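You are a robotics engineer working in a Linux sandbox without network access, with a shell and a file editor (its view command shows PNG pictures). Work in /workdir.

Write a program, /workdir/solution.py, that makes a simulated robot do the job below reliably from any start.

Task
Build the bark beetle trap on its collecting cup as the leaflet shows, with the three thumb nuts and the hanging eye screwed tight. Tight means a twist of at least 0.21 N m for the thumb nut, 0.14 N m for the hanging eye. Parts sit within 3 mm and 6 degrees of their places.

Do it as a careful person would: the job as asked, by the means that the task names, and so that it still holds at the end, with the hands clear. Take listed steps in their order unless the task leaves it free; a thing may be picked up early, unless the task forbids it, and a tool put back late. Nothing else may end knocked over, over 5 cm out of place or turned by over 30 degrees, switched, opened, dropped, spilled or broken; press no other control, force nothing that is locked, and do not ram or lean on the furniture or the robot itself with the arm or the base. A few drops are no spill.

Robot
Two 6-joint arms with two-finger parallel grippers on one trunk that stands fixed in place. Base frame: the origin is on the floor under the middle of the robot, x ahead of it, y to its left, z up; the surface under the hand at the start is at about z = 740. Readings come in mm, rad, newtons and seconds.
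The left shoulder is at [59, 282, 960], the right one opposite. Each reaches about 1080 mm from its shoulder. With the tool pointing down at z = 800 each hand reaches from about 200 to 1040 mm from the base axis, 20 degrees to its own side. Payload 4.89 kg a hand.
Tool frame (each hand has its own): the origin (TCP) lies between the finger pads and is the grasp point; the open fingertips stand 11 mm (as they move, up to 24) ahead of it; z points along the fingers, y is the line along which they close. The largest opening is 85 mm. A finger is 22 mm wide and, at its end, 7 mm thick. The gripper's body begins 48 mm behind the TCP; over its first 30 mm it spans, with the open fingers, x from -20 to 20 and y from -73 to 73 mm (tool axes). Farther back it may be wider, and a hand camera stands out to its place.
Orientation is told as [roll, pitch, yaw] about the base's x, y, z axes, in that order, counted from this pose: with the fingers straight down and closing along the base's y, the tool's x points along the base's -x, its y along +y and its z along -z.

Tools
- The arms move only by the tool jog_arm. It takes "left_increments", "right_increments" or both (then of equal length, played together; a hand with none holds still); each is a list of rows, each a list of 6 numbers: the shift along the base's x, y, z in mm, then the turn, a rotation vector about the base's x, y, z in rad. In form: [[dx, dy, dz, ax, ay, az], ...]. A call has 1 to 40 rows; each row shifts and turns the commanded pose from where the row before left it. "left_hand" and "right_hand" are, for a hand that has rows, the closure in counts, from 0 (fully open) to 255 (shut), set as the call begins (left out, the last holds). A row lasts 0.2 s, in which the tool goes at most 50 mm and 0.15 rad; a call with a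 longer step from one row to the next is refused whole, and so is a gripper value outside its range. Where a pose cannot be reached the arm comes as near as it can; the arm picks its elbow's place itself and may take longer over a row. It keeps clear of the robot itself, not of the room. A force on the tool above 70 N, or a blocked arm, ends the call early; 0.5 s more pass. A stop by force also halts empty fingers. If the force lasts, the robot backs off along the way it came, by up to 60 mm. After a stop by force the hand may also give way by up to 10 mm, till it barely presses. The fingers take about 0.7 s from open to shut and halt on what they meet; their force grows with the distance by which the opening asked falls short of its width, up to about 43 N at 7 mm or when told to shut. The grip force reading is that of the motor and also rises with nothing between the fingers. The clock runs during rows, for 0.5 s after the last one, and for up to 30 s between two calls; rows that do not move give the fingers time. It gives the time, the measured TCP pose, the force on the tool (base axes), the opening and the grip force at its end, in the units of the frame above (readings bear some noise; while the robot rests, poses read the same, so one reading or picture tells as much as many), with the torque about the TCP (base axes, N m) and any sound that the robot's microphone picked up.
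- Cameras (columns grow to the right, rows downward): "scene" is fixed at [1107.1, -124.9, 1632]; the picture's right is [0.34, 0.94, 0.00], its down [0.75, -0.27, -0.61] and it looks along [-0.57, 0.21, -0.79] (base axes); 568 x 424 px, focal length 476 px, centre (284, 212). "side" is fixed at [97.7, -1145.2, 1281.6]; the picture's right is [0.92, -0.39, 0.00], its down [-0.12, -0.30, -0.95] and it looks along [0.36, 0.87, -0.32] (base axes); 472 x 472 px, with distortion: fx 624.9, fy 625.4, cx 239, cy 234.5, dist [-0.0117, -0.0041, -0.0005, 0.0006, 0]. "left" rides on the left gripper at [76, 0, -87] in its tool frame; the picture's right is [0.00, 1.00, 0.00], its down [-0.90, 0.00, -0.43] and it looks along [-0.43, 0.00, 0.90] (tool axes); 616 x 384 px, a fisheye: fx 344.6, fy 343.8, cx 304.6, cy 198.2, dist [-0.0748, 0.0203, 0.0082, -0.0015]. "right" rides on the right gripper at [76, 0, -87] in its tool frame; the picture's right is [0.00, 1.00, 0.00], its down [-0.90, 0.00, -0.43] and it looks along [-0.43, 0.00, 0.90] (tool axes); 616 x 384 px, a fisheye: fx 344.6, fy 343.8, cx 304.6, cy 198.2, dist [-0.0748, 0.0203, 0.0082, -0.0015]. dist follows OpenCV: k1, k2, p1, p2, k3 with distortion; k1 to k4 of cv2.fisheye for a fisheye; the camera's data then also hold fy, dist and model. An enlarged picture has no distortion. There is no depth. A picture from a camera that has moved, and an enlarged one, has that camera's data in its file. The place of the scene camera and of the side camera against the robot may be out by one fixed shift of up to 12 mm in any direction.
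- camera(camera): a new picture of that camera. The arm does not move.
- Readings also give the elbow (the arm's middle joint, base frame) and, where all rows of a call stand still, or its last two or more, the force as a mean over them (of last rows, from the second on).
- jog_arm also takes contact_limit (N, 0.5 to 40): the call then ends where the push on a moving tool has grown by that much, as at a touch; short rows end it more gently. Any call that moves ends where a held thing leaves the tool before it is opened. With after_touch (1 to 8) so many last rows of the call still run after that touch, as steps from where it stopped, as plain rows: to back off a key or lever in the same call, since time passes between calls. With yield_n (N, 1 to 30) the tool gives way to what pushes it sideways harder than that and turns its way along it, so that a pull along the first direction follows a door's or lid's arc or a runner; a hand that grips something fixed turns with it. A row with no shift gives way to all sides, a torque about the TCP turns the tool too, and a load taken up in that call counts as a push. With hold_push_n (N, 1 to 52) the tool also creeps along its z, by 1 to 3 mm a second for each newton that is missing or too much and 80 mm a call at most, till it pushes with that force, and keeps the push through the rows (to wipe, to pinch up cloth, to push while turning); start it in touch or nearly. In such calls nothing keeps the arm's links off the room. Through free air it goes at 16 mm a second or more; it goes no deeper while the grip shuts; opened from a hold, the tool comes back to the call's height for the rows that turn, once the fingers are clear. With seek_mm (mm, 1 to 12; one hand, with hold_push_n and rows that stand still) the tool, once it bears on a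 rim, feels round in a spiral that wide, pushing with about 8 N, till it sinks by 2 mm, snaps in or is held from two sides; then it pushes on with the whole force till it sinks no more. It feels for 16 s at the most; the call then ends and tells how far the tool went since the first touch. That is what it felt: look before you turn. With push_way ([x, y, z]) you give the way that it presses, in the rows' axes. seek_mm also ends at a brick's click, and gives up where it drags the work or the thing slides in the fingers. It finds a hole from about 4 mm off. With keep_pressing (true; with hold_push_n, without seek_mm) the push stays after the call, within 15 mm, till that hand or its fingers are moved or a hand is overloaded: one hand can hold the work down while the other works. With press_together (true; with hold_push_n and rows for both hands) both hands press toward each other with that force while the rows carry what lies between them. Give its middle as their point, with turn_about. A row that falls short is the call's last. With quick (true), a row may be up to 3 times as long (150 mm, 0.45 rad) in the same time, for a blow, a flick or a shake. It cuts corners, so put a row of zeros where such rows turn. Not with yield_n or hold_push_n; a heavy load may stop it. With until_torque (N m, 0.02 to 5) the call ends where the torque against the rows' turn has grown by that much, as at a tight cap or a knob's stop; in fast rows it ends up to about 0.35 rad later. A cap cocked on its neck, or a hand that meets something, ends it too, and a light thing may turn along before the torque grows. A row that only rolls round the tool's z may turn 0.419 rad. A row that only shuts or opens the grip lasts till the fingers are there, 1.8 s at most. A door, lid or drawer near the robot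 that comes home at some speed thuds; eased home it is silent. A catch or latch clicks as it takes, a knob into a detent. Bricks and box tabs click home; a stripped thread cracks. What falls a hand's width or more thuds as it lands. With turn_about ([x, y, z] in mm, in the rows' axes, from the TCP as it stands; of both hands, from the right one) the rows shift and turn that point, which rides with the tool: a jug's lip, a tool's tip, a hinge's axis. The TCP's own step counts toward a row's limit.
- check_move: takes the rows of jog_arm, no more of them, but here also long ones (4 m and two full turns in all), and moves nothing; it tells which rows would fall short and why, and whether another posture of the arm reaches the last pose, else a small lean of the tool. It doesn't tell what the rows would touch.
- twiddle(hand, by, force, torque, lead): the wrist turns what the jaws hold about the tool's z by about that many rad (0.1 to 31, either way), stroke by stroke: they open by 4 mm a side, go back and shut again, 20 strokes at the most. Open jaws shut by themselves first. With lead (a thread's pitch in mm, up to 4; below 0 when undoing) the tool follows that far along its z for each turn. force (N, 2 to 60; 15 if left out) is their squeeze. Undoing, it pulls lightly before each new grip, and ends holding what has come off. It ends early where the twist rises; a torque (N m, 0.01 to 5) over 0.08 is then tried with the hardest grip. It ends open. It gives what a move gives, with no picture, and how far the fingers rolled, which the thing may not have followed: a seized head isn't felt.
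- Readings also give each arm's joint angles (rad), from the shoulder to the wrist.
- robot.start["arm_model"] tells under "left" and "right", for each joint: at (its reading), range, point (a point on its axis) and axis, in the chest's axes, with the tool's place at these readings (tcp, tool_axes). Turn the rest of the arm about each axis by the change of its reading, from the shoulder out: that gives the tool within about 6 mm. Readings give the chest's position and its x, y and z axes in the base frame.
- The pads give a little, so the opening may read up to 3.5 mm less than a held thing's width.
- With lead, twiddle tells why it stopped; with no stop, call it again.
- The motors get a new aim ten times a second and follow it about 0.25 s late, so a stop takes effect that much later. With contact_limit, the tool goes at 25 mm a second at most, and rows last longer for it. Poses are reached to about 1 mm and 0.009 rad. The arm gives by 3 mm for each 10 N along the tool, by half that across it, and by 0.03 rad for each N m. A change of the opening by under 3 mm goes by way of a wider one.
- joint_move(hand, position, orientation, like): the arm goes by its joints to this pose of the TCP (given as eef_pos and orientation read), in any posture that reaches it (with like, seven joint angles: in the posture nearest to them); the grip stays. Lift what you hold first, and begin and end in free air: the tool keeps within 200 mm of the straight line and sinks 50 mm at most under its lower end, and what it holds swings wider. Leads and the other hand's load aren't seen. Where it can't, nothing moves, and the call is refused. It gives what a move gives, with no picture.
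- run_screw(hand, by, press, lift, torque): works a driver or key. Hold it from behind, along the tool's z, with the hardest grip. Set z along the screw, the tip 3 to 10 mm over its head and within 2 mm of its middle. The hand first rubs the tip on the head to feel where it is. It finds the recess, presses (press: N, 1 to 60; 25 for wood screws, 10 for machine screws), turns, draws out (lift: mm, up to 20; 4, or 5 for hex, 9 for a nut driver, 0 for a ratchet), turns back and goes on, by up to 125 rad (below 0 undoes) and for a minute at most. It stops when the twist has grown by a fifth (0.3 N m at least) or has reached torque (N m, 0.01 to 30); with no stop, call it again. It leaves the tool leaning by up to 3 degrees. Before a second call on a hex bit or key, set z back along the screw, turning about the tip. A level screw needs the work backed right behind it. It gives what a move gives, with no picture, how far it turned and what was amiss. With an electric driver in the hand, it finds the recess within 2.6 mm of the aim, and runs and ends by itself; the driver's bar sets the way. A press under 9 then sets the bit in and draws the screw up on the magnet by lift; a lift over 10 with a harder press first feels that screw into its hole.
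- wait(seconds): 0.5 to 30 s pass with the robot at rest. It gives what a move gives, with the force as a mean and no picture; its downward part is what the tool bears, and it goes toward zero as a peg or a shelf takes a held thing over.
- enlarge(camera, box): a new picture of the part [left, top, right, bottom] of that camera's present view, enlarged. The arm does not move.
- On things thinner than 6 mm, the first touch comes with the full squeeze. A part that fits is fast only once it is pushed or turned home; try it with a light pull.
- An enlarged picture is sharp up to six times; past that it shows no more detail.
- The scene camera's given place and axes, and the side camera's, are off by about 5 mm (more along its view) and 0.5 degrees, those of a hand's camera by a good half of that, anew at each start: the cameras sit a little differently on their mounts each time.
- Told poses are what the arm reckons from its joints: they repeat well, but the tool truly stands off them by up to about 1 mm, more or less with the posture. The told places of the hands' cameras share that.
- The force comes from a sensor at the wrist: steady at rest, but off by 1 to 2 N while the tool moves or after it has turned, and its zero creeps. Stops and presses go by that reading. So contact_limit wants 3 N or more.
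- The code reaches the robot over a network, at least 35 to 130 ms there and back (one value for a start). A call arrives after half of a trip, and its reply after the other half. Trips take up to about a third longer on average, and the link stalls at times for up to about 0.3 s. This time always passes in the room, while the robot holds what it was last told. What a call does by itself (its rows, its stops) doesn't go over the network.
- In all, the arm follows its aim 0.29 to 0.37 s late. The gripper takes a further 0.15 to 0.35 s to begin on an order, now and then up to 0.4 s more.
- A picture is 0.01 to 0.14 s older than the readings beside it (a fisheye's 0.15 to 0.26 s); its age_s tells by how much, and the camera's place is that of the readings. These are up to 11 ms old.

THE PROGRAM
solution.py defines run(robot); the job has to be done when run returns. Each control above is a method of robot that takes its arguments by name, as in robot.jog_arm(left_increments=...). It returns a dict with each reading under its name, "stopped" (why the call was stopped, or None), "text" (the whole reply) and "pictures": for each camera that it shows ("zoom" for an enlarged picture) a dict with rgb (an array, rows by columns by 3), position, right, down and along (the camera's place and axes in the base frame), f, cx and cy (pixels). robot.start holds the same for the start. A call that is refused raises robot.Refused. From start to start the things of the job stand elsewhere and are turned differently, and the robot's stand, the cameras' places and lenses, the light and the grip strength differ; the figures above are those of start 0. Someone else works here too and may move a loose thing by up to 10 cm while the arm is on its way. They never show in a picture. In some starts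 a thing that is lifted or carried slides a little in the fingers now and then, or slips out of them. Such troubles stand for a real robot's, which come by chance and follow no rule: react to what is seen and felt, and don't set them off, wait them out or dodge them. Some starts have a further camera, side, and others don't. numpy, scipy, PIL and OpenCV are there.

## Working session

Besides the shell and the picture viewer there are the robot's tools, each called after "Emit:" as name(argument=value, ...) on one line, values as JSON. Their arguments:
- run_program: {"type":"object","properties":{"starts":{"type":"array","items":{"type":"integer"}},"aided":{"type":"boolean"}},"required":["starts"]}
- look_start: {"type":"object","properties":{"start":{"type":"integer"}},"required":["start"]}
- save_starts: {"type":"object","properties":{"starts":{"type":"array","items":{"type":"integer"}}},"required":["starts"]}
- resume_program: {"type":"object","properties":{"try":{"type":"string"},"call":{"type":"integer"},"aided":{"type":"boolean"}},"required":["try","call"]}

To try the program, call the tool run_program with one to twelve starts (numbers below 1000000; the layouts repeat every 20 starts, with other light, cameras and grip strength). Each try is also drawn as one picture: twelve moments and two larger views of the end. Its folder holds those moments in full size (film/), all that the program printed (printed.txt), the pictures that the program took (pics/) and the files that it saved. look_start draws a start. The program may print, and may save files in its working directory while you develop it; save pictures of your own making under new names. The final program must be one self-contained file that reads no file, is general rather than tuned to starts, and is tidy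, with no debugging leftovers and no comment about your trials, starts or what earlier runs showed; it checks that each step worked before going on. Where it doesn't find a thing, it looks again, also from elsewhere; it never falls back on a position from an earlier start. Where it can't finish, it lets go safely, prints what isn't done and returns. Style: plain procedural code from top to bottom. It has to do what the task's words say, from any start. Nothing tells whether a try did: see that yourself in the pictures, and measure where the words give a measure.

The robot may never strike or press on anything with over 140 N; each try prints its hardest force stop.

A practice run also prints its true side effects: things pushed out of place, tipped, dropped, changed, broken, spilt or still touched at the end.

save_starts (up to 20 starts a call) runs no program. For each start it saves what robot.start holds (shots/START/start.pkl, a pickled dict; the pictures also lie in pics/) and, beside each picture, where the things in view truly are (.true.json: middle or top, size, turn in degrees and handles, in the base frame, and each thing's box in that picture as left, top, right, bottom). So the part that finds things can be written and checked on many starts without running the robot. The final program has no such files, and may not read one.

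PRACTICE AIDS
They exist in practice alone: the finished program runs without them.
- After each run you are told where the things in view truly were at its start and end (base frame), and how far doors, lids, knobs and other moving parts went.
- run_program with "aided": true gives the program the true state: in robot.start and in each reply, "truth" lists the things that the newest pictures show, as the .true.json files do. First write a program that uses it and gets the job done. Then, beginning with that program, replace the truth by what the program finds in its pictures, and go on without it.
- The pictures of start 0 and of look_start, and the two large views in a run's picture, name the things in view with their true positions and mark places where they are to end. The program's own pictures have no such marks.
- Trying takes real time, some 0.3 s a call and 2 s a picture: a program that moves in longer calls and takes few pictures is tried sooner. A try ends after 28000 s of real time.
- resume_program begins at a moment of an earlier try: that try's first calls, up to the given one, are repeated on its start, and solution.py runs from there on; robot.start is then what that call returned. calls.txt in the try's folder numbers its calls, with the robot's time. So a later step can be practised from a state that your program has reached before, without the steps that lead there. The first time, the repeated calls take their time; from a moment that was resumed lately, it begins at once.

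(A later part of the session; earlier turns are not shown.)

```bash
cd /workdir && cat src/d_survey.py src/e_arm.py
```

```text
# ---------------------------------------------------------------- finding the parts on the table

MAP_CORNER = np.array([250.0, -580.0])
MAP_CELL = 1.25
MAP_SIZE = (680, 1024)
COUNT = {"cup": 1, "roof": 1, "funnel": 3, "sieve": 1, "holder": 1, "short": 6, "long": 3, "vial": 1,
         "nut": 3, "eye": 1}
LARGE = ("cup", "roof", "funnel", "sieve", "holder")
ROLLING = ("short", "long", "vial")
SMALL = ROLLING + ("nut", "eye")
SYMMETRY = {"cup": THIRD, "roof": THIRD, "funnel": THIRD, "holder": THIRD, "eye": np.pi}
LOW = 7
EDGE_LEVEL = {"cup": 56, "roof": LOW, "funnel": 56, "sieve": LOW, "holder": LOW, "short": 42, "long": 56,
              "vial": 42, "nut": 20, "eye": 20}
# The least and the greatest red, green and blue of a part, as shares of its strongest colour.
TINT = {"short": ((0.78, 0.77, 0.58), (1, 1, 1)), "long": ((0.97, 0.36, 0), (1, 0.61, 0.42)),
        "vial": ((0.97, 0, 0), (1, 0.92, 0.6)), "nut": ((0.85, 0.62, 0), (1, 1, 0.75)),
        "eye": ((0.78, 0.8, 0.76), (1, 1, 1)), "funnel": ((0, 0, 0), (1, 1, 1)),
        "cup": ((0.7, 0.6, 0.35), (1, 1, 1)), "sieve": ((0.7, 0.75, 0.65), (1, 1, 1)),
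        "roof": ((0, 0.97, 0), (0.9, 1, 0.95)), "holder": ((0, 0, 0), (1, 1, 1))}
# The rank of brightness at which a part's colour is taken: low where glare may bleach it.
TINT_RANK = {"short": 0.15, "long": 0.15, "vial": 0.25, "nut": 0.2, "eye": 0.7}


def map_points(cells, z):
    cells = np.asarray(cells, float).reshape(-1, 2)
    return np.c_[MAP_CORNER + MAP_CELL * cells, np.full(len(cells), z)]


def map_cells(points):
    cells = np.rint((np.asarray(points)[..., :2] - MAP_CORNER) / MAP_CELL).astype(int)
    return tuple(np.clip(cells, 0, np.array(MAP_SIZE) - 1).T)


def top_view(views, z):
    """The views merged on the level z, steep and sharp ones counting most: colours and edge directions."""
    coarse = (MAP_SIZE[0] // 8, MAP_SIZE[1] // 8)
    points = map_points(np.indices(coarse).transpose(1, 2, 0) * 8 + 3.5, z)
    total = np.full((*MAP_SIZE, 6), 1e-6, np.float32)
    for view in views:
        steep = in_sight(view, points) * unit(camera_of(view)[:3, 3] - points)[:, 2] ** 10
        steep = np.maximum(steep - 0.03, 0) * (view.lens["f"] / 350) ** 2
        if covers() and z < TABLE + HEIGHT["cup"]:
            steep[behind_the_trap(camera_of(view), points)] *= 0.01
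        steep = cv2.erode(steep.reshape(coarse).astype(np.float32), np.ones((3, 3)))
        left, top, width, height = cv2.boundingRect(np.uint8(steep > 0))
        if width:
            part, size = np.s_[top:top + height, left:left + width], (8 * width, 8 * height)
            spots = cv2.resize(project(view, points).reshape(*coarse, 2).astype(np.float32)[part], size)
            flat = cv2.remap(view.rgb, spots, None, cv2.INTER_LINEAR, borderMode=cv2.BORDER_REPLICATE)
            layers = np.dstack([flat, direction_field(flat), np.ones(size[::-1], np.float32)])
            total[8 * top:8 * (top + height), 8 * left:8 * (left + width)] += (
                layers * cv2.resize(steep[part], size)[..., None])
    total /= total[..., 5:] + 1e-3
    return SimpleNamespace(colour=np.int16(total[..., :3]), field=total[..., 3:5].copy(),
                           warmth=np.log((total[..., 0] + 3) / (total[..., 2] + 3)))


def resting_poses(kind, fallen, xy, floor, angle_step):
    """The poses that a part can have, standing or fallen, with its middle over xy."""
    if kind in LARGE or not fallen:
        return spins(pose((*xy, floor)), angle_step, SYMMETRY.get(kind, angle_step))
    poses = []
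    for lean in (np.pi / 2, 1.78)[:1 + (kind == "eye")]:
        rest = pose(turn=(0, lean, 0)) @ yawed(np.pi / 2 * (kind == "eye")) @ up(-HEIGHT[kind] / 2)
        lowest = min(apply(rest, (0, 0, z))[2] - radius * np.sin(lean)
                     for _, _, radius, *ends in SHAPES[kind].drums for z in ends)
        headings = spins(pose((*xy, floor - lowest)), angle_step, np.pi * (1 if kind in ROLLING else 2))
        poses += [heading @ rest for heading in headings]
    return poses


def floor_at(point):
    return TABLE + TRAY_FLOOR * job.trays[map_cells(point)]


def ground_under(part):
    return at_height(pose(middle_of(part)), floor_at(middle_of(part)))


def rough_pose(view, kind, fallen, xy, reach):
    """The resting pose within reach of xy that suits the picture best."""
    guesses = resting_poses(kind, fallen, xy, floor_at(xy), 0.035 if kind in LARGE else 0.12)
    frame = search(view, SHAPES[kind], guesses, reach)[1]
    if fallen and kind == "vial":
        cap = shape(drums=[(0, 0, 10.0, 29.0, 39.0)])
        return min(frame, end_for_end(kind, frame), key=lambda option: tint_of(view, cap, option, 0.3)[1])
    return frame


def collar_scores(view, trials, grain):
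    """How well the picture shows a funnel's collar, for each trial shift and turn of its mouth."""
    angles = np.linspace(0, 2 * np.pi, 36, endpoint=False)
    turns = Rotation.from_rotvec(-trials[:, 3:]).as_matrix()
    outward = np.c_[np.cos(angles), np.sin(angles), 0 * angles] @ turns
    shrink = max(1, int(round(grain * pixels_per_mm(view, trials[0, :3]))))
    scores = np.zeros(len(trials))
    for depth in (0.0, 17.0):
        points = trials[:, None, :3] + 55.0 * outward - depth * turns[:, None, 2]
        seen = (depth == 0) | (((camera_of(view)[:3, 3] - points) * outward).sum(2) > 0)
        spots = project(view, points.reshape(-1, 3)).reshape(len(trials), -1, 2)
        x, y = unit(np.roll(spots, 1, 1) - np.roll(spots, -1, 1)).transpose(2, 0, 1)
        expected = np.dstack([y * y - x * x, -2 * x * y])
        expected -= expected.mean(1, keepdims=True)  # So that straight edges count for nothing.
        field = cv2.remap(shrunk_field(view, shrink), np.float32((spots + 0.5) / shrink - 0.5), None, cv2.INTER_LINEAR)
        scores += (seen * ((field * expected).sum(2) - 0.2)).mean(1)
    return scores


def tumbled_funnel(views, xy):
    """The pose of a funnel that leans any way near xy: many trial poses are narrowed down on ever finer pictures."""
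    random = np.random.default_rng(0)
    trials = (*xy, TABLE + 62, 0, 0, 0) + random.uniform(-1, 1, (12000, 6)) * (40, 40, 18, 1.0, 1.0, 0)
    for grain in (6.0, 5.0, 4.0, 3.0, 2.4, 1.8, 1.4, 1.0, 0.7):
        trials[:, 2] = np.maximum(trials[:, 2], TABLE + 50)
        best = trials[np.argsort(-sum(collar_scores(view, trials, grain) for view in views))[:100]]
        scatter = grain * random.normal(size=(2000, 6)) * (0.5, 0.5, 1.2, 0.02, 0.02, 0)
        trials = np.vstack([best, np.repeat(best, 20, axis=0) + scatter])
    guesses = spins(pose(best[0, :3], best[0, 3:]) @ up(-HEIGHT["funnel"]), 0.04, THIRD)
    return max(guesses, key=lambda guess: sum(search(view, SHAPES["funnel"], [guess], 2.0, 1.0)[0] for view in views))


def likely_spots(top, kind, fallen, level):
    """Where the top view looks like the part at that level, the likeliest spot first."""
    if kind == "funnel" and fallen:
        brightness = cv2.blur(np.log(np.float32(top.colour.max(2)) + 20), (9, 9))
        response = cv2.GaussianBlur(cv2.morphologyEx(brightness, cv2.MORPH_BLACKHAT, np.ones((101, 101))), (0, 0), 16)
    elif kind == "nut" and fallen:
        # On edge it has little outline, but it is yellower than the wood.
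        red, green, blue = np.log(np.float32(top.colour) + 10).transpose(2, 0, 1)
        yellow = green - blue - np.abs(red - green)
        response = cv2.GaussianBlur(np.maximum(yellow - np.median(yellow[job.wood]), 0), (0, 0), 6)
    elif kind == "eye" and not fallen:
        # It has no steady outline in merged views, but its colour lies between wood and tray.
        neutral = sum(cv2.blur(top.warmth * ground, (301, 301)) / (cv2.blur(np.float32(ground), (301, 301)) + 0.01)
                      for ground in (job.wood, job.trays)) / 2
        grey = cv2.morphologyEx(-np.maximum(np.abs(top.warmth - neutral), 0.1), cv2.MORPH_OPEN, np.ones((7, 7)))
        response = 2 * cv2.GaussianBlur(cv2.morphologyEx(grey, cv2.MORPH_TOPHAT, np.ones((31, 31))), (0, 0), 5.2)
        response *= cv2.blur(np.float32(job.wood | job.trays), (55, 55)) > 0.5
    else:
        response = np.zeros(MAP_SIZE, np.float32)
        angle_step = 0.06 if kind == "holder" else np.pi / 14 if fallen else np.pi
        for frame in resting_poses(kind, fallen, (0, 0), 0, angle_step):
            points, directions = outline(SHAPES[kind], apply(inverse(frame), (0, 0, 2000)), 1.0)
            points, directions = apply(frame, points), directions @ frame[:3, :3].T
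            keep = (np.abs(points[:, 2] - level) < 10) & (np.abs(directions[:, 2]) < 0.9)
            normals = unit(np.c_[directions[keep, 0], -directions[keep, 1]])
            response = np.maximum(response, edge_response(top.field, points[keep, 1::-1] / MAP_CELL, normals))
    peaks = np.argwhere((response == cv2.dilate(response, np.ones((15, 15)))) & (response > 0.15))
    return map_points(peaks[np.argsort(-response[tuple(peaks.T)])], 0)[:, :2]


def tint_of(view, form, frame, rank):
    """The colour inside the form's outline at this rank of brightness, as shares of its strongest channel."""
    mask = np.zeros(view.rgb.shape[:2], np.uint8)
    spots = edges_in_view(view, form, frame, 2.0)[1]
    if len(spots) < 3:
        return np.ones(3)
    cv2.fillConvexPoly(mask, cv2.convexHull(np.int32(np.rint(0.85 * spots + 0.15 * spots.mean(0)))), 1)
    colours = view.rgb[mask > 0].astype(float)
    band = np.argsort(colours.sum(1))[int((rank - 0.1) * len(colours)):int((rank + 0.1) * len(colours)) + 1]
    colour = np.median(colours[band], axis=0) + 1.0
    return colour / colour.max()


def tint_agreement(kind, tint):
    return float(np.exp(-np.sum((tint - np.clip(tint, *TINT[kind])) ** 2) / 0.1 ** 2))


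def times_in_vain(part):
    """How often such a part has been sought at this place in vain."""
    return sum(other.kind == part.kind and np.linalg.norm(middle_of(other) - middle_of(part)) < 20
               for other in job.not_there)


def doubts(part):
    """What speaks against a find: earlier misses there, a rim that looks like it, a long way from its last place."""
    count = times_in_vain(part) + int(lies(part) != (part.kind == "eye") and job.rims[map_cells(middle_of(part))])
    if part.kind in SMALL and part.kind in job.last_seen:
        count += max(0.0, np.linalg.norm((middle_of(part) - job.last_seen[part.kind])[:2]) - 150) / 250
    return count


def behind_the_trap(camera, points):
    solids = at_rods(10.0, 0.0, ROD_TOP) + SHAPES["cup"].solids[-1:]
    for part in covers():
        z = part.seat[2, 3]
        solids.append((0, 0, 90.0, z, z + 15) if part.kind == "roof" else (0, 0, 62.0, z + 20, z + HEIGHT["funnel"]))
    to_cup = inverse(job.cup.frame)
    return hidden_by(shape(solids=solids), apply(to_cup, points), (to_cup @ camera)[:3, 3])


def judge(views, kind, fallen, xy):
    """Scores a part at a spot by its whole outline and its colour in the best views."""
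    middle = np.array([*xy, TABLE + HEIGHT[kind] / 2])
    around = middle + min(RADIUS[kind] + 8, 55) * np.array([(1, 0, 0), (-1, 0, 0), (0, 1, 0), (0, -1, 0)])

    def weight(view):
        return unit(camera_of(view)[:3, 3] - middle)[2] ** 5 * view.lens["f"] ** 1.5

    views = [view for view in sorted(views, key=weight, reverse=True)[:14]
             if in_sight(view, around).all() and not (kind in SMALL and behind_the_trap(camera_of(view), [middle])[0])]
    part = SimpleNamespace(kind=kind, frame=pose(middle), score=0.0)
    if not views:
        return part
    by_colour = kind == "nut" and fallen
    if kind == "funnel" and fallen:
        part.frame = tumbled_funnel(views[:4], xy)
    else:
        part.frame = rough_pose(views[0], kind, fallen, xy, 6.0 if by_colour else 10.0)
    weights, scores, tints = [], [], []
    for view in views[:3]:
        if max(scores, default=1) > 0.3:
            score, frame = search(view, SHAPES[kind], [part.frame], 4.0 if kind in SMALL else 6.0)
            weights.append(weight(view))
            scores.append(score)
            tints.append(tint_of(view, SHAPES[kind], frame, TINT_RANK.get(kind, 0.5)))
    score, tint = (np.average(values, axis=0, weights=weights) for values in (scores, tints))
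    part.score = (score + 0.25 * by_colour) * tint_agreement(kind, tint) * 0.8 ** (fallen + doubts(part))
    return part


def largest_patches(mask, least_area):
    mask = cv2.morphologyEx(np.uint8(mask), cv2.MORPH_OPEN, np.ones((5, 5)))
    contours = cv2.findContours(mask, cv2.RETR_EXTERNAL, cv2.CHAIN_APPROX_SIMPLE)[0]
    return [contour for contour in contours if cv2.contourArea(contour) * MAP_CELL ** 2 > least_area]


def filled(polygon):
    return cv2.fillPoly(np.zeros(MAP_SIZE, np.uint8), [np.int32(polygon)], 1) > 0


def depth_in(mask):
    """How far each cell of the map lies inside the mask."""
    return cv2.distanceTransform(np.uint8(mask), cv2.DIST_L2, 5) * MAP_CELL


def grown(mask, distance):
    return depth_in(~mask) <= distance


def find_trays(colour):
    blue = (colour[..., 2] - colour[..., 0]) * (colour[..., 2] > 1.15 * colour[..., 0]) * (colour[..., 2] > 0.97 * colour[..., 1])
    trays = np.zeros(MAP_SIZE, bool)
    for patch in map(filled, largest_patches(blue > 15, 15000)):
        pieces = largest_patches(patch & (blue > 0.5 * np.percentile(blue[patch], 95)), 1500)
        if pieces:
            trays |= filled(cv2.boxPoints(cv2.minAreaRect(np.vstack(pieces))))
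    return trays


def find_leaflet(clutter):
    """The pose of the leaflet's lower edge: a long line with the bare table before it and print behind it."""
    printed = (~job.wood & ~job.trays) * np.minimum(8 * cv2.blur(clutter, (25, 25)), 1)
    wood, printed = (cv2.resize(np.float32(layer), None, fx=0.25, fy=0.25, interpolation=cv2.INTER_AREA)
                     for layer in (job.wood, printed))
    x, y = (np.indices((91, 91)) - 45) * 4 * MAP_CELL
    best = (0.3, None)
    for angle in np.arange(-0.8, 0.8, 0.025):
        ahead, aside = x * np.cos(angle) + y * np.sin(angle), y * np.cos(angle) - x * np.sin(angle)
        before, behind = (np.float32((abs(aside) < 205) & (abs(ahead - at) < abs(at))) for at in (-8, 15))
        response = cv2.filter2D(wood, -1, before / before.sum()) * cv2.filter2D(printed, -1, behind / behind.sum())
        if response.max() > best[0]:
            cell = np.array(np.unravel_index(response.argmax(), response.shape)) * 4 + 1.5
            best = (response.max(), pose(map_points(cell, TABLE)[0], (0, 0, angle)))
    return best[1]


def map_table(views):
    """Maps the table, the distance from its edge, its bare spots, the trays and the leaflet."""
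    top = top_view(views, TABLE + LOW)
    clutter = np.linalg.norm(top.field, axis=2)
    warmth = top.warmth * (np.abs(top.colour[..., 0] - 1.45 * top.colour[..., 1]) < 0.37 * top.colour[..., 1])
    job.wood = warmth > 0.55 * np.percentile(warmth, 92)
    job.trays = find_trays(top.colour)
    job.rims = grown(job.trays, 6) & grown(~job.trays, 6)
    patches = largest_patches(job.wood | grown(job.trays, 6), 50000)
< truncated lines 278-305 >
...turn not job.table[map_cells(xy)]


def missing(kinds):
    return [kind for kind in kinds if sum(part.kind == kind for part in job.parts + job.fitted) < COUNT[kind]]


def recognise(views, kinds, enough=0.3):
    """Adds the missing parts of these kinds that the views show to the known ones."""
    tops = {level: top_view(views, TABLE + level) for level in {LOW} | {EDGE_LEVEL[kind] for kind in missing(kinds)}}
    for group in (LARGE[:1], LARGE[1:], SMALL[:-1], SMALL[-1:]):
        candidates = []
        for kind in missing(kind for kind in group if kind in kinds):
            may_have_fallen = kind in ROLLING or kind in job.last_seen and kind in ("funnel", "nut", "eye")
            for fallen in (False, True)[:1 + may_have_fallen]:
                level = LOW if fallen and kind != "nut" else EDGE_LEVEL[kind]
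                spots = [xy for xy in likely_spots(tops[level], kind, fallen, level)[:200] if not taken(xy, kind)]
                spare = 4 if fallen and kind in LARGE else 20
                candidates += [judge(views, kind, fallen, xy) for xy in spots[:COUNT[kind] + spare]]
        for part in sorted(candidates, key=lambda part: -part.score):
            if part.score > enough and missing([part.kind]) and not taken(middle_of(part)[:2], part.kind):
                job.parts.append(part)
                job.cup = part if part.kind == "cup" else job.cup


# ---------------------------------------------------------------- the arms' reach and room

DOWN = np.diag([-1.0, 1.0, -1.0, 1.0])
TRAVEL_Z = TABLE + 345.0
UPPER_ARM, FOREARM = 425.0, 392.0


def tool_pose(position, yaw=0.0, pitch=0.0):
    return pose(position, (0, 0, yaw)) @ pose(turn=(0, pitch, 0)) @ DOWN


def arm_posture(hand, tool):
    """The links (start, end, radius) and the wrist's roll for a tool pose, and whether the arm reaches it."""
    axis = tool[:3, 2]
    wrist = tool[:3, 3] - 242.0 * axis
    span = wrist - job.base[hand]
    heading = np.arctan2(span[1], span[0]) + SIDE[hand] * np.arcsin(min(1.0, 134.0 / np.hypot(*span[:2])))
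    ahead = np.array([np.cos(heading), np.sin(heading), 0.0])
    left = np.array([-ahead[1], ahead[0], 0.0])
    forward = unit(np.cross(axis, left))
    knuckle = wrist - 100.0 * forward
    forearm_end = knuckle + SIDE[hand] * 127.0 * left
    out, rise = (forearm_end - job.base[hand]) @ ahead, forearm_end[2] - job.base[hand][2]
    stretch = np.hypot(out, rise)
    cosine = (stretch ** 2 + FOREARM ** 2 - UPPER_ARM ** 2) / (2 * stretch * FOREARM)
    slope = np.arctan2(rise, out) - np.arccos(np.clip(cosine, -1, 1))
    elbow = forearm_end - FOREARM * (np.cos(slope) * ahead + (0, 0, np.sin(slope)))
    roll = np.arctan2(tool[:3, 1] @ forward, -tool[:3, 0] @ forward)
    links = [(wrist + 10 * forward, knuckle - 10 * forward, 44.0), (knuckle, forearm_end + SIDE[hand] * 20 * left, 46.0),
             (forearm_end + 22 * unit(forearm_end - elbow), elbow, 52.0)]
    crowds = np.hypot(*(wrist - job.base[OTHER[hand]])[:2]) < 330
    return SimpleNamespace(links=links, roll=roll, reaches=170 < out and stretch < 806 and abs(roll) < 2.9 and not crowds)


def reachable(hand, tool):
    """Whether the arm reaches the pose, coming straight down from its travel height."""
    return all(arm_posture(hand, frame).reaches for frame in (tool, at_height(tool, max(TRAVEL_Z, tool[2, 3]))))


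def within_reach(hand, tool):
    """The pose, shifted towards the shoulder as far as is needed to reach it."""
    inward = unit(job.base[hand][:2] - tool[:2, 3])
    poses = (pose((*distance * inward, 0)) @ tool for distance in range(0, 400, 10))
    return next((frame for frame in poses if reachable(hand, frame)), tool)


def nearer_hand(point):
    return "left" if point[1] > 0 else "right"


def clearance(hand, tool, opening, points):
    """The least distance from the hand and the arm to the points and, but for the fingertips, to the table."""
    half, tip = opening / 2, fingertip(opening)
    boxes = [((-11, half, tip - 38), (11, half + 7, tip)), ((-8, half, tip - 38), (8, half + 13, tip - 6)),
             ((-18, half, -48), (18, half + 32, tip - 38)), ((-18, half, -48), (18, min(half + 48, 73), tip - 55)),
             ((-20, 0, -95), (20, min(64 + half / 3, 73), -47)), ((65, 0, -115), (99, 15, -77)),
             ((0, 0, -123), (70, 6, -95)), ((-56, 0, -120), (0, 15, -77))]
    links = arm_posture(hand, tool).links
    corners = [(x, y, high[2]) for low, high in boxes[2:] for x in (low[0], high[0]) for y in (-high[1], high[1])]
    arm_bottom = min(min(start[2], end[2]) - radius for start, end, radius in links)
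    local = apply(inverse(tool), points)
    local[:, 1] = np.abs(local[:, 1])
    local = local[np.abs(local[:, :2]).max(1) < 130]
    gaps = [np.linalg.norm(local - np.clip(local, low, high), axis=1) for low, high in boxes]
    gaps.append(np.hypot(np.maximum(np.hypot(local[:, 0], local[:, 1]) - 41, 0), np.maximum(local[:, 2] + 94, 0)))
    tall = points[points[:, 2] > arm_bottom - 15]
    for start, end, radius in links:
        share = np.clip((tall - start) @ (end - start) / ((end - start) ** 2).sum(), 0, 1)
        gaps.append(np.linalg.norm(tall - start - np.outer(share, end - start), axis=1) - radius)
    gaps.append(np.r_[apply(tool, corners)[:, 2], arm_bottom - 20] - TABLE - 12)
    return float(np.concatenate(gaps).min())


def between_pads(tool, opening, points):
    """Whether the fingers would catch any of the points as they shut."""
    local = apply(inverse(tool @ up(fingertip(opening) - 19)), points)
    return bool(np.all(np.abs(local) < (12, opening / 2, 20), axis=1).any())


def near_fingertips(tool, opening, points):
    """From 1 if the fingertips pass over one of the points as they shut, to 0 if they stay 10 mm from all."""
    local = apply(inverse(tool @ up(fingertip(opening) - 19)), np.reshape(points, (-1, 3)))
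    gaps = np.linalg.norm(np.maximum(np.abs(local) - (11, opening / 2 + 7, 20), 0), axis=1)
    return 1 - gaps.min(initial=10) / 10


def skin(drums, spacing=7.0):
    """Points on the walls of drums (x, y, r, bottom, top)."""
    points = []
    for x, y, radius, bottom, top in drums:
        angles = np.linspace(0, 2 * np.pi, max(6, int(2 * np.pi * radius / spacing)), endpoint=False)
        for z in np.arange(top, bottom - 0.1, -1.5 * spacing):
            points.append(np.c_[x + radius * np.cos(angles), y + radius * np.sin(angles), z + 0 * angles])
    return np.vstack(points)


SKINS = {kind: skin([(0, 0, RADIUS[kind], 0, HEIGHT[kind])], 5.0) for kind in ROLLING + ("nut", "eye")}
SKINS.update(
    cup=skin(SHAPES["cup"].solids + at_rods(3.0, ROD_TOP, ROD_TOP) + [(0, 0, 46.3, 20, 60)]),
    funnel=skin([(0, 0, 55, 42, 56)] + at_rods(10.5, 56, 56)),
    holder=skin([(0, 0, 14.6, 0, 22)] + at_rods(10.5, PLATE, PLATE)),
    roof=skin([(0, 0, 84, 3, 3), (0, 0, 12.8, 16, STUD_TOP)]),
    sieve=skin([(0, 0, 44, 4, 4), (0, 0, 7, 4, 24)]))
EAVES = skin([(0, 0, RADIUS["roof"] + 6, 50, ROD_TOP - 20)])


def obstacles(ignored=None, from_above=True):
    """Points on all that a hand could meet. If it comes straight down, the roof's edge reaches to the table."""
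    eaves = [apply(job.cup.frame, EAVES) for part in job.fitted if part.kind == "roof" and from_above]
    skins = [apply(part.frame, SKINS[part.kind]) for part in job.parts + job.fitted if part is not ignored]
    return np.vstack([job.fixtures] + eaves + skins)


# ---------------------------------------------------------------- moving

REST = [0.0] * 6


def tool_now(hand):
    turn = Rotation.from_euler("xyz", job.reading[hand + "_orientation"]).as_rotvec()
    return pose(job.reading[hand + "_eef_pos"], turn) @ DOWN


def wrist_roll(hand):
    return -SIDE[hand] * job.reading[hand + "_joint angles"][-1]


def twist_felt(hand):
    """The torque against a tightening roll, less what the sensor drifts as the wrist rolls."""
    return job.reading[hand + "_moment"][2] - np.polyval(job.drift[hand], wrist_roll(hand))


def drift_ahead(hand, angle):
    """How the torque reading will drift in a roll by this angle."""
    drift = np.polyval(job.drift[hand], wrist_roll(hand) + np.linspace(0, angle, 12))
    return drift - drift[0]


def closure(opening):
    return int(np.clip(round(255 * (1 - opening / 85.0)), 0, 255))


def rows_to(hand, target, stride):
    """Rows from the commanded pose to the target that roll the wrist the way its joint allows."""
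    start = job.aim[hand]
    roll = arm_posture(hand, target).roll - arm_posture(hand, start).roll
    swing = step_between(start, target @ yawed(-roll))
    count = int(max(np.linalg.norm(swing[:3]) / stride, (np.linalg.norm(swing[3:]) + abs(roll)) / 0.145)) + 1
    shares = np.cumsum([0, 0.3, 0.7] + [1] * (count - 2) + [0.7, 0.3] if count > 2 else [0] + [1] * count) / count
    poses = [stepped(start, share * swing) @ yawed(share * roll) for share in shares]
    return [step_between(a, b).tolist() for a, b in zip(poses, poses[1:])]


def play(hand, rows, opening=None, **options):
    """Plays rows and keeps track of the commanded pose; tells whether they ran to their end."""
    if opening is not None:
        options[hand + "_hand"] = closure(opening)
    for first in range(0, len(rows), 40):
        poses = [job.aim[hand]]
        for row in rows[first:first + 40]:
            poses += [stepped(poses[-1], share * np.array(row)) for share in np.linspace(0.1, 1, 10)]
        job.reading = job.robot.jog_arm(**{hand + "_increments": rows[first:first + 40]}, **options)
        now = tool_now(hand)
        misses = [np.linalg.norm((frame - now)[:3] * (70, 70, 70, 1)) for frame in poses]
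        if job.reading["stopped"] or misses[-1] > 5:
            job.aim[hand] = poses[np.argmin(misses)] if min(misses) < 2 else now
            return False
        job.aim[hand] = poses[-1]
    return True


def move(hand, target, stride=45.0, **options):
    support = job.reading[hand + "_ft_force"][2]
    for _ in range(3):
        if play(hand, rows_to(hand, target, stride) + [REST], **options):
            return
        if job.reading["stopped"] or job.reading[hand + "_ft_force"][2] > support + 10:
            break
    raise Setback(f"the {hand} arm did not get where it was sent ({job.reading['stopped'] or 'it fell short'})")


def feel_towards(hand, target, limit=6.0, stride=5.0):
    """Moves slowly and stops at a touch; tells whether the way was free."""
    return play(hand, rows_to(hand, target, stride) + [REST], contact_limit=limit)


def set_fingers(hand, opening):
    play(hand, [REST], opening=opening)


def rise(hand):
    """Lifts the hand and what it holds over everything on the table."""
    lift = TRAVEL_Z - job.aim[hand][2, 3]
    if job.held and job.held.hand == hand:
        lift = max(lift, TABLE + ROD_TOP + 20 - apply(job.aim[hand] @ job.held.hold, SKINS[job.held.kind])[:, 2].min())
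    if lift > 2:
        move(hand, up(lift) @ job.aim[hand], 35.0)


def park(hand):
    rest = tool_pose((470, SIDE[hand] * 500, TRAVEL_Z + 15))
    if apart(job.aim[hand], rest) > 5:
        rise(hand)
        move(hand, rest)


def travel(hand, target, **options):
    """Goes to the target over everything on the table, with the other arm out of the way."""
    if SIDE[hand] * (target[1, 3] - job.aim[OTHER[hand]][1, 3]) < 450:
        park(OTHER[hand])
    above = at_height(target, max(TRAVEL_Z, target[2, 3]))
    rise(hand)
    move(hand, above, **options)
    if target[2, 3] < above[2, 3] - 0.5:
        move(hand, target, 35.0)


def look(hand, points=None, margin=0.0):
    """A picture from the hand's camera; with points, an enlarged one that shows them."""
    tool, opening = tool_now(hand), job.reading[hand + "_opening"]
    if points is None:
        return make_view(job.robot.camera(camera=hand)["pictures"][hand], hand, tool, opening)
    lens = job.lens[hand]
    local = apply(inverse(tool @ job.mount[hand]), points)
    spots = np.vstack([pixels(lens, local + (shift, shift, 0)) for shift in (-margin, margin)])
    size = np.array(lens["rgb"].shape[1::-1])
    half = np.minimum(max(np.ptp(spots, axis=0).max() / 2, size[0] / 12), size / 2)
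    middle = np.clip((spots.min(0) + spots.max(0)) / 2, half, size - half)
    box = [int(value) for value in (*(middle - half), *(middle + half))]
    return make_view(job.robot.enlarge(camera=hand, box=box)["pictures"]["zoom"], hand, tool, opening)


def begin(robot):
    start = robot.start
    job.robot, job.reading = robot, start
    job.aim = {hand: tool_now(hand) for hand in HANDS}
    job.base = {hand: np.add(start["chest position"], start["arm_model"][hand]["point"][0]) for hand in HANDS}
    job.lens, job.mount = start["pictures"], {}
    for hand in HANDS:
        camera = np.eye(4)
        camera[:3] = np.column_stack([job.lens[hand][key] for key in ("right", "down", "along", "position")])
        job.mount[hand] = inverse(job.aim[hand]) @ camera
    job.parts, job.fitted, job.not_there, job.balked = [], [], [], []
    job.last_seen, job.drift = {}, {}
    job.cup = job.held = None
    job.surveys = 0


def look_down(hand):
    """A whole and an enlarged picture of the table under the hand."""
    return [look(hand), look(hand, apply(job.aim[hand], [(-10, 0, 300)]), 140)]


def survey_views():
    """Flies both hands over the table and looks down at each stop; each survey has other stops."""
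    shift = ((0, 0), (-50, 50), (-20, -50), (-80, 0))[job.surveys % 4]
    job.surveys += 1
    views = []
    for hand in HANDS:
        rise(hand)
    stops = [(490, 0, 0.25), (650, 0, 0.22), (770, 0, -0.05), (770, 240, -0.05), (650, 240, 0.22), (490, 240, 0.25)]
    for x, y, pitch in stops:
        targets = {hand: tool_pose((x + shift[0], y + shift[1] - 105 + SIDE[hand] * 240, TRAVEL_Z), 0, pitch)
                   for hand in HANDS}
        for hand in sorted(HANDS, key=lambda hand: SIDE[hand] * (job.aim[hand] - targets[hand])[1, 3]):
            move(hand, targets[hand], opening=85)
        for hand in HANDS:
            views += look_down(hand)
    return views


def views_round(spot):
    hand, views = nearer_hand(spot), []
    for ahead, aside in ((10, -40), (90, 40)):
        travel(hand, within_reach(hand, tool_pose((spot[0] + ahead, spot[1] + aside, TRAVEL_Z), 0, 0.2)), opening=85)
        views += look_down(hand)
    return views


def look_for(kinds):
    """Looks for missing parts: round the spot where one was last seen, then all over the table afresh."""
    views = []
    for kind in missing(kinds):
        if kind in job.last_seen:
            views += views_round(job.last_seen[kind])
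            recognise(views, [kind], 0.41)
    if missing(kinds):
        views += survey_views()
        known, job.parts = job.parts, [part for part in job.parts if part is job.cup]
        recognise(views, COUNT, 0.41)
        for part in known:  # What the trap hides now may still be there.
            if missing([part.kind]) and not taken(middle_of(part)[:2], part.kind):
                job.parts.append(part)
        recognise(views, kinds)
```

```bash
cd /workdir && cat src/f_plan.py
```

```text
# ---------------------------------------------------------------- choosing grips

# The width between the pads, and the height of the fingertips over the part's underside.
GRIP = {"sieve": (14.0, 8.0), "funnel": (4.0, 44.5), "short": (16.0, 24.0), "long": (16.0, 32.0),
        "holder": (29.3, 8.0), "vial": (20.0, 24.0), "roof": (25.6, 18.0), "nut": (28.0, 7.5),
        "eye": (9.0, 18.0), "cup": (5.5, 46.0)}
# Parts that are held off their axis: how far from it, and at which angles from a rod.
OFF_AXIS = {"funnel": (53.6, np.radians(range(40, 81, 4))), "cup": (52.0, np.radians(range(50, 71, 2)))}
# How far over its seat a part may be let go, where the hand has no room to follow it down.
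SLIDE = {"short": 80, "sieve": 40, "funnel": 80}
FINGER_ROOM = 12.0
# Farther to the side than this, the arm would come near things that are not on the map.
WORK_WIDTH = 1000.0
# Angles between the hand and a part's axis: for one that stands, one that gets a quarter turn and one that stays lying.
UPRIGHT_TILTS = (0.0, 0.15, -0.15, 0.3, -0.3, 0.45, -0.45, 0.6, -0.6)
RIGHTING_TILTS = (0.8, -0.8, 1.0, -1.0, 0.65, -0.65)
CROSS_TILTS = (1.57, -1.57, 1.35, -1.35, 1.8, -1.8, 1.1, -1.1, 2.05, -2.05)


def width_in(kind, grip):
    """How wide a part is between the pads in this grip."""
    if abs(grip[2, 1]) > 0.8:
        return HEIGHT[kind]
    if kind == "eye" and (grip @ up(22))[2, 3] < 10:
        return 22.0
    return 2 * RADIUS[kind] if kind == "eye" and abs(grip[0, 1]) > 0.8 else GRIP[kind][0]


def grips(part, tilt):
    """The distinct poses of the tool in the part's frame, leaning by tilt about the line between the pads."""
    kind, height = part.kind, GRIP[part.kind][1]
    if kind in OFF_AXIS:
        radius, angles = OFF_AXIS[kind]
        spots = [yawed(angle) @ pose((radius, 0, 0), (0, 0, side * np.pi / 2)) for angle in angles for side in (-1, 1)]
    elif kind in ("holder", "roof"):
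        spots = spins(np.eye(4), THIRD / 8, THIRD)
    else:
        spots = [np.eye(4)] + [yawed(np.pi / 2)] * (kind == "eye" and lies(part))
    height += abs(tilt) * (-6 if kind in ("short", "long") else 3 if lies(part) else 5)
    tips = [spot @ pose((0, 0, height), (0, tilt, 0)) for spot in spots]
    if stance(part.frame) == UPTURNED:
        tips = [end_for_end(kind, np.eye(4)) @ pose((0, 0, 6), (0, tilt, 0)) @ pose((-7 * tilt, 0, 0))]
    if kind in SMALL and tilt in CROSS_TILTS:
        by_the_ends = pose((0, 0, HEIGHT[kind] / 2), (np.pi / 2, 0, 0)) @ pose(turn=(0, tilt, 0))
        tips += [spot @ by_the_ends @ pose((aside, 0, 0)) for spot in spots for aside in (0, -5, 5)]
    if kind == "eye" and tilt in CROSS_TILTS:
        tips += [spot @ pose((0, 0, 3), (0, tilt, 0)) for spot in spots]  # By its foot.
    depth = max(0.0, 6.5 - 11 * abs(np.cos(tilt)))
    return [tip @ DOWN @ up(depth - fingertip(width_in(kind, tip))) for tip in tips]


def near_obstacles(frame, ignored=None):
    points = obstacles(ignored)
    if ignored is job.cup:
        points = np.vstack([points, apply(frame, SKINS["cup"][SKINS["cup"][:, 2] > HEIGHT["cup"]])])
    return points[np.linalg.norm(points[:, :2] - frame[:2, 3], axis=1) < 200 + 1.5 * (points[:, 2] - TABLE)]


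def pose_cost(hand, tool, opening, points):
    """How awkward the pose is, for want of room and by the wrist's roll; infinite if it is impossible."""
    if tool[2, 2] > -0.5 or not reachable(hand, tool):
        return np.inf
    gap = clearance(hand, tool, opening, points)
    return np.inf if gap < 1.5 else 6 / min(gap, 15) + 0.05 * arm_posture(hand, tool).roll ** 2


def times_balked(tool):
    """How often a hand that stood like this has had a setback."""
    return sum((tool[:3, 1] @ other[:3, 1]) ** 2 * (tool[:3, 2] @ other[:3, 2]) ** 4
               for other in job.balked if apart(tool, other) < 25)


def drawn_back(tool, distance):
    """The tool's pose, drawn up by the distance in the plane of its pads."""
    return pose(distance * unit((0, 0, 1) - tool[2, 1] * tool[:3, 1])) @ tool


def run_up(part):
    """How far before their grip the fingertips are still clear of the part."""
    return 32.0 if lies(part) else SKINS[part.kind][:, 2].max() - GRIP[part.kind][1] + 8


def hover_pose(part, tool):
    """Where the open hand looks at the part from, before it goes on to this pose."""
    return at_height(drawn_back(tool, 45), max(TABLE + 110, tool[2, 3] + max(45, 1.2 * run_up(part))))


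def best_pickup(hand, part, grip, points, pegs=()):
    """The cheapest pose of the tool that gives this grip on a resting part: its cost, itself and the part's pose."""
    width = width_in(part.kind, grip)
    frames = spins(part.frame, np.pi if lies(part) else SYMMETRY.get(part.kind, np.pi / 18))
    if part.kind in ("short", "long") and lies(part):
        frames += [end_for_end(part.kind, frame) for frame in frames]
    ways = [(frame, grip, 0.0) for frame in frames]
    if part.kind == "eye" and stands(part):
        # A hand that leans sideways tips the eye with it as it shuts.
        ways += [(frame @ pose((0, 0, 29), (lean, 0, 0)) @ up(-29), grip, 3.0) for frame in frames for lean in (-0.2, 0.2)]
    if part.kind == "nut" and abs(grip[2, 2]) > 0.9:
        # Beside a tray's rim, the pads may have to stand a little off the nut's middle.
        ways += [(frame, grip @ pose((aside, 0, 0)), 0.7) for frame in frames for aside in (-4, 4)]
    options = []
    for frame, held, cost in ways:
        tips = apply(frame @ held, [(x, y * (width / 2 + 13), fingertip(width)) for x in (-11, 11) for y in (-1, 1)])
        lift = max(0.0, floor_at(middle_of(part)) + 1.5 - tips[:, 2].min())
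        tool = up(lift) @ frame @ held
        turn = np.linalg.norm(step_between(job.aim[hand], tool)[3:]) * (apart(job.aim[hand], tool) < 30)
        cost += pose_cost(hand, tool, width + FINGER_ROOM, points) + 0.5 * turn + 0.3 * lift + 2 * times_balked(tool)
        cost += 8 * near_fingertips(tool, width + FINGER_ROOM, pegs)
        if lift < 6:
            options.append((cost, tool, frame))
    best = (np.inf, tool, frame)
    for cost, tool, frame in sorted(options, key=lambda option: option[0]):
        if cost < best[0] and not between_pads(tool, width + FINGER_ROOM, points):
            cost += max(0.0, pose_cost(hand, hover_pose(part, tool), 85, points) - 0.85)
            best = min(best, (cost, tool, frame), key=lambda option: option[0])
    return best


def best_delivery(hand, part, target, grip, points):
    """The cheapest of the part's equal poses at the target, with its cost and the height that it is let go at."""
    kind, best = part.kind, (np.inf, target, 0.0)
    opening = width_in(kind, grip) + FINGER_ROOM
    step = np.pi if stance(target) == LYING else THIRD if SYMMETRY.get(kind) == THIRD else np.pi / 12
    for height in range(0, SLIDE.get(kind, 1) if apart(target, job.cup.frame) < 80 else 1, 4):
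        if 0.02 * height + 0.4 < best[0]:
            for frame in spins(target, step):
                cost = pose_cost(hand, up(height) @ frame @ grip, opening, points) + 0.02 * height
                best = min(best, (cost, frame, height), key=lambda option: option[0])
    return best


def plan_transfer(part, target, tilts=UPRIGHT_TILTS):
    """The best hand and grip to take the part from where it is to the target; the cost is infinite if there is none."""
    here, there = near_obstacles(part.frame, part), near_obstacles(target, part)
    best = SimpleNamespace(cost=np.inf)
    if stance(part.frame) != stance(target):
        tilts = RIGHTING_TILTS
    elif lies(part):
        tilts = CROSS_TILTS
    for rank, tilt in enumerate(tilts):
        for hand in HANDS:
            for grip in grips(part, tilt):
                cost = 0.6 * ((rank + 1) // 2) + 0.4 * (SIDE[hand] * (part.frame - job.cup.frame)[1, 3] < 0)
                cost += best_pickup(hand, part, grip, here)[0]
                if cost + 0.4 < best.cost:
                    cost += best_delivery(hand, part, target, grip, there)[0]
                    if cost < best.cost:
                        best = SimpleNamespace(cost=cost, part=part, hand=hand, grip=grip)
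        if rank % 2 == 0 and best.cost < 3.5 + 0.3 * rank:
            break
    return best


def way_out(tool, distance):
    """The tool's pose, lifted over a tray's rim and drawn back along its fingers."""
    return up(14) @ tool @ up(-distance)


def plan_pinch(part):
    """The best way to pinch a cornered small part as it lies, coming along the fingers from outside the eaves."""
    middle, body = middle_of(part), apply(part.frame, SKINS[part.kind])
    points = obstacles(part, from_above=False)
    heights = np.arange(floor_at(middle) + 2, middle[2] + (-1 if part.kind in ROLLING else 3), 4)[:4]
    best = SimpleNamespace(cost=np.inf)
    for z, pitch, yaw, hand in product(heights, (0, 0.4, -0.4, 0.7, -0.7, 0.95, -0.95), range(0, 360, 10), HANDS):
        tips = tool_pose((*middle[:2], z + 11 * abs(np.sin(pitch))), np.radians(yaw), pitch)
        tips[:2, 3] += 10 * tips[:2, 2]
        width, opening = width_in(part.kind, inverse(part.frame) @ tips), np.ptp(body @ tips[:3, 1]) + FINGER_ROOM
        tool, skew = tips @ up(-fingertip(width)), (tips[:3, 1] @ part.frame[:3, 2]) ** 2
        outside = way_out(tool, 100)
        cost = 0.15 * (z - TABLE) + abs(pitch) + 12 * skew * (1 - skew) + 2 * times_balked(outside)
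        if cost + 0.8 < best.cost and not between_pads(tool, opening, points):
            cost += pose_cost(hand, tool, opening, points)
            if cost < best.cost:
                cost += max(pose_cost(hand, outside, opening, np.vstack([points, apply(job.cup.frame, EAVES)])),
                            *(pose_cost(hand, way_out(tool, distance), opening, points) for distance in range(0, 100, 20)))
            if cost < best.cost:
                best = SimpleNamespace(cost=cost, hand=hand, tool=tool, outside=outside, opening=opening)
    return best


def free_places(kind, onward):
    """Bare spots for a part to stand on, clear of the trap and of the other parts, the best first."""
    bulk = max(0.0, RADIUS[kind] - 18)
    spots = map_points(8 * np.argwhere(depth_in(job.bare)[::8, ::8] > bulk), TABLE)[:, :2]
    spots = spots[[not taken(xy) and abs(xy[1]) < WORK_WIDTH / 2 for xy in spots]]
    others = np.vstack([apply(other.frame, SKINS[other.kind]) for other in job.parts])
    room = KDTree(np.vstack([others, job.fixtures[job.fixtures[:, 2] > TABLE + 20]])[:, :2]).query(spots)[0] - bulk
    from_trap = KDTree([job.cup.frame[:2, 3], onward[:2, 3]]).query(spots)[0] - bulk
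    costs = 200 / np.clip(np.minimum(room, job.inland[map_cells(spots)]), 1, 70) + from_trap / 300 + spots[:, 0] / 300
    costs += 20 / np.minimum(5 + depth_in(job.bare)[map_cells(spots)] - bulk, 20)
    places = []
    for index in np.argsort(costs):
        place = pose((*spots[index], floor_at(spots[index])))
        if room[index] > 30 and from_trap[index] > 160 and all(apart(place, other) > 40 for other in places):
            places.append(place)
    return places[:15]


def handy_cup_place():
    """The nearest place from which the hands can work upright over the rods, and the small parts in the way to it."""
    seats = [(0.0, 0.0)] + ROD_XY
    needs = {hand: np.zeros(4) for hand in HANDS}
    others = [part for part in job.parts if part is not job.cup]
    for part in others:
        hand = nearer_hand((part.frame - job.cup.frame)[:3, 3] - (0, 60, 0))
        needs[hand] += (0, 20, 20, 20) if part.kind in ("short", "long", "nut") else (60, 0, 0, 0)
    start, radii = apply(job.cup.frame, at_rods(0.0, places=seats)), np.array([52, 15, 15, 15])
    room = depth_in(job.table & ~job.trays)
    best = (np.inf, job.cup.frame, [])
    for shift in sorted(((x, y, 0) for x in range(-180, 1, 10) for y in range(-100, 101, 10)), key=np.linalg.norm):
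        cost = 35 * any(shift) + np.linalg.norm(shift)
        cost += sum(need * (not reachable(hand, tool_pose(seat + shift + (8, 0, 0))))
                    for hand in HANDS for need, seat in zip(needs[hand], start))
        if cost < best[0]:
            path = start + np.linspace(0, 1, 12)[:, None, None] * shift
            margins = (room[map_cells(path)].T - radii).min(1)
            in_the_way = []
            for part in others:
                gaps = np.linalg.norm((path - middle_of(part))[..., :2], axis=2) - radii - RADIUS[part.kind]
                if gaps.min() < min(10, gaps[0].min() - 1) or gaps[-1].min() < min(25, gaps[0].min() - 1):
                    in_the_way.append(part)
            cost += sum(np.inf if part.kind in LARGE else 50 for part in in_the_way)
            if cost < best[0] and margins.min() > min(6, margins[0] - 1.5):
                best = (cost, pose(shift) @ job.cup.frame, in_the_way)
    return best[1:]
```

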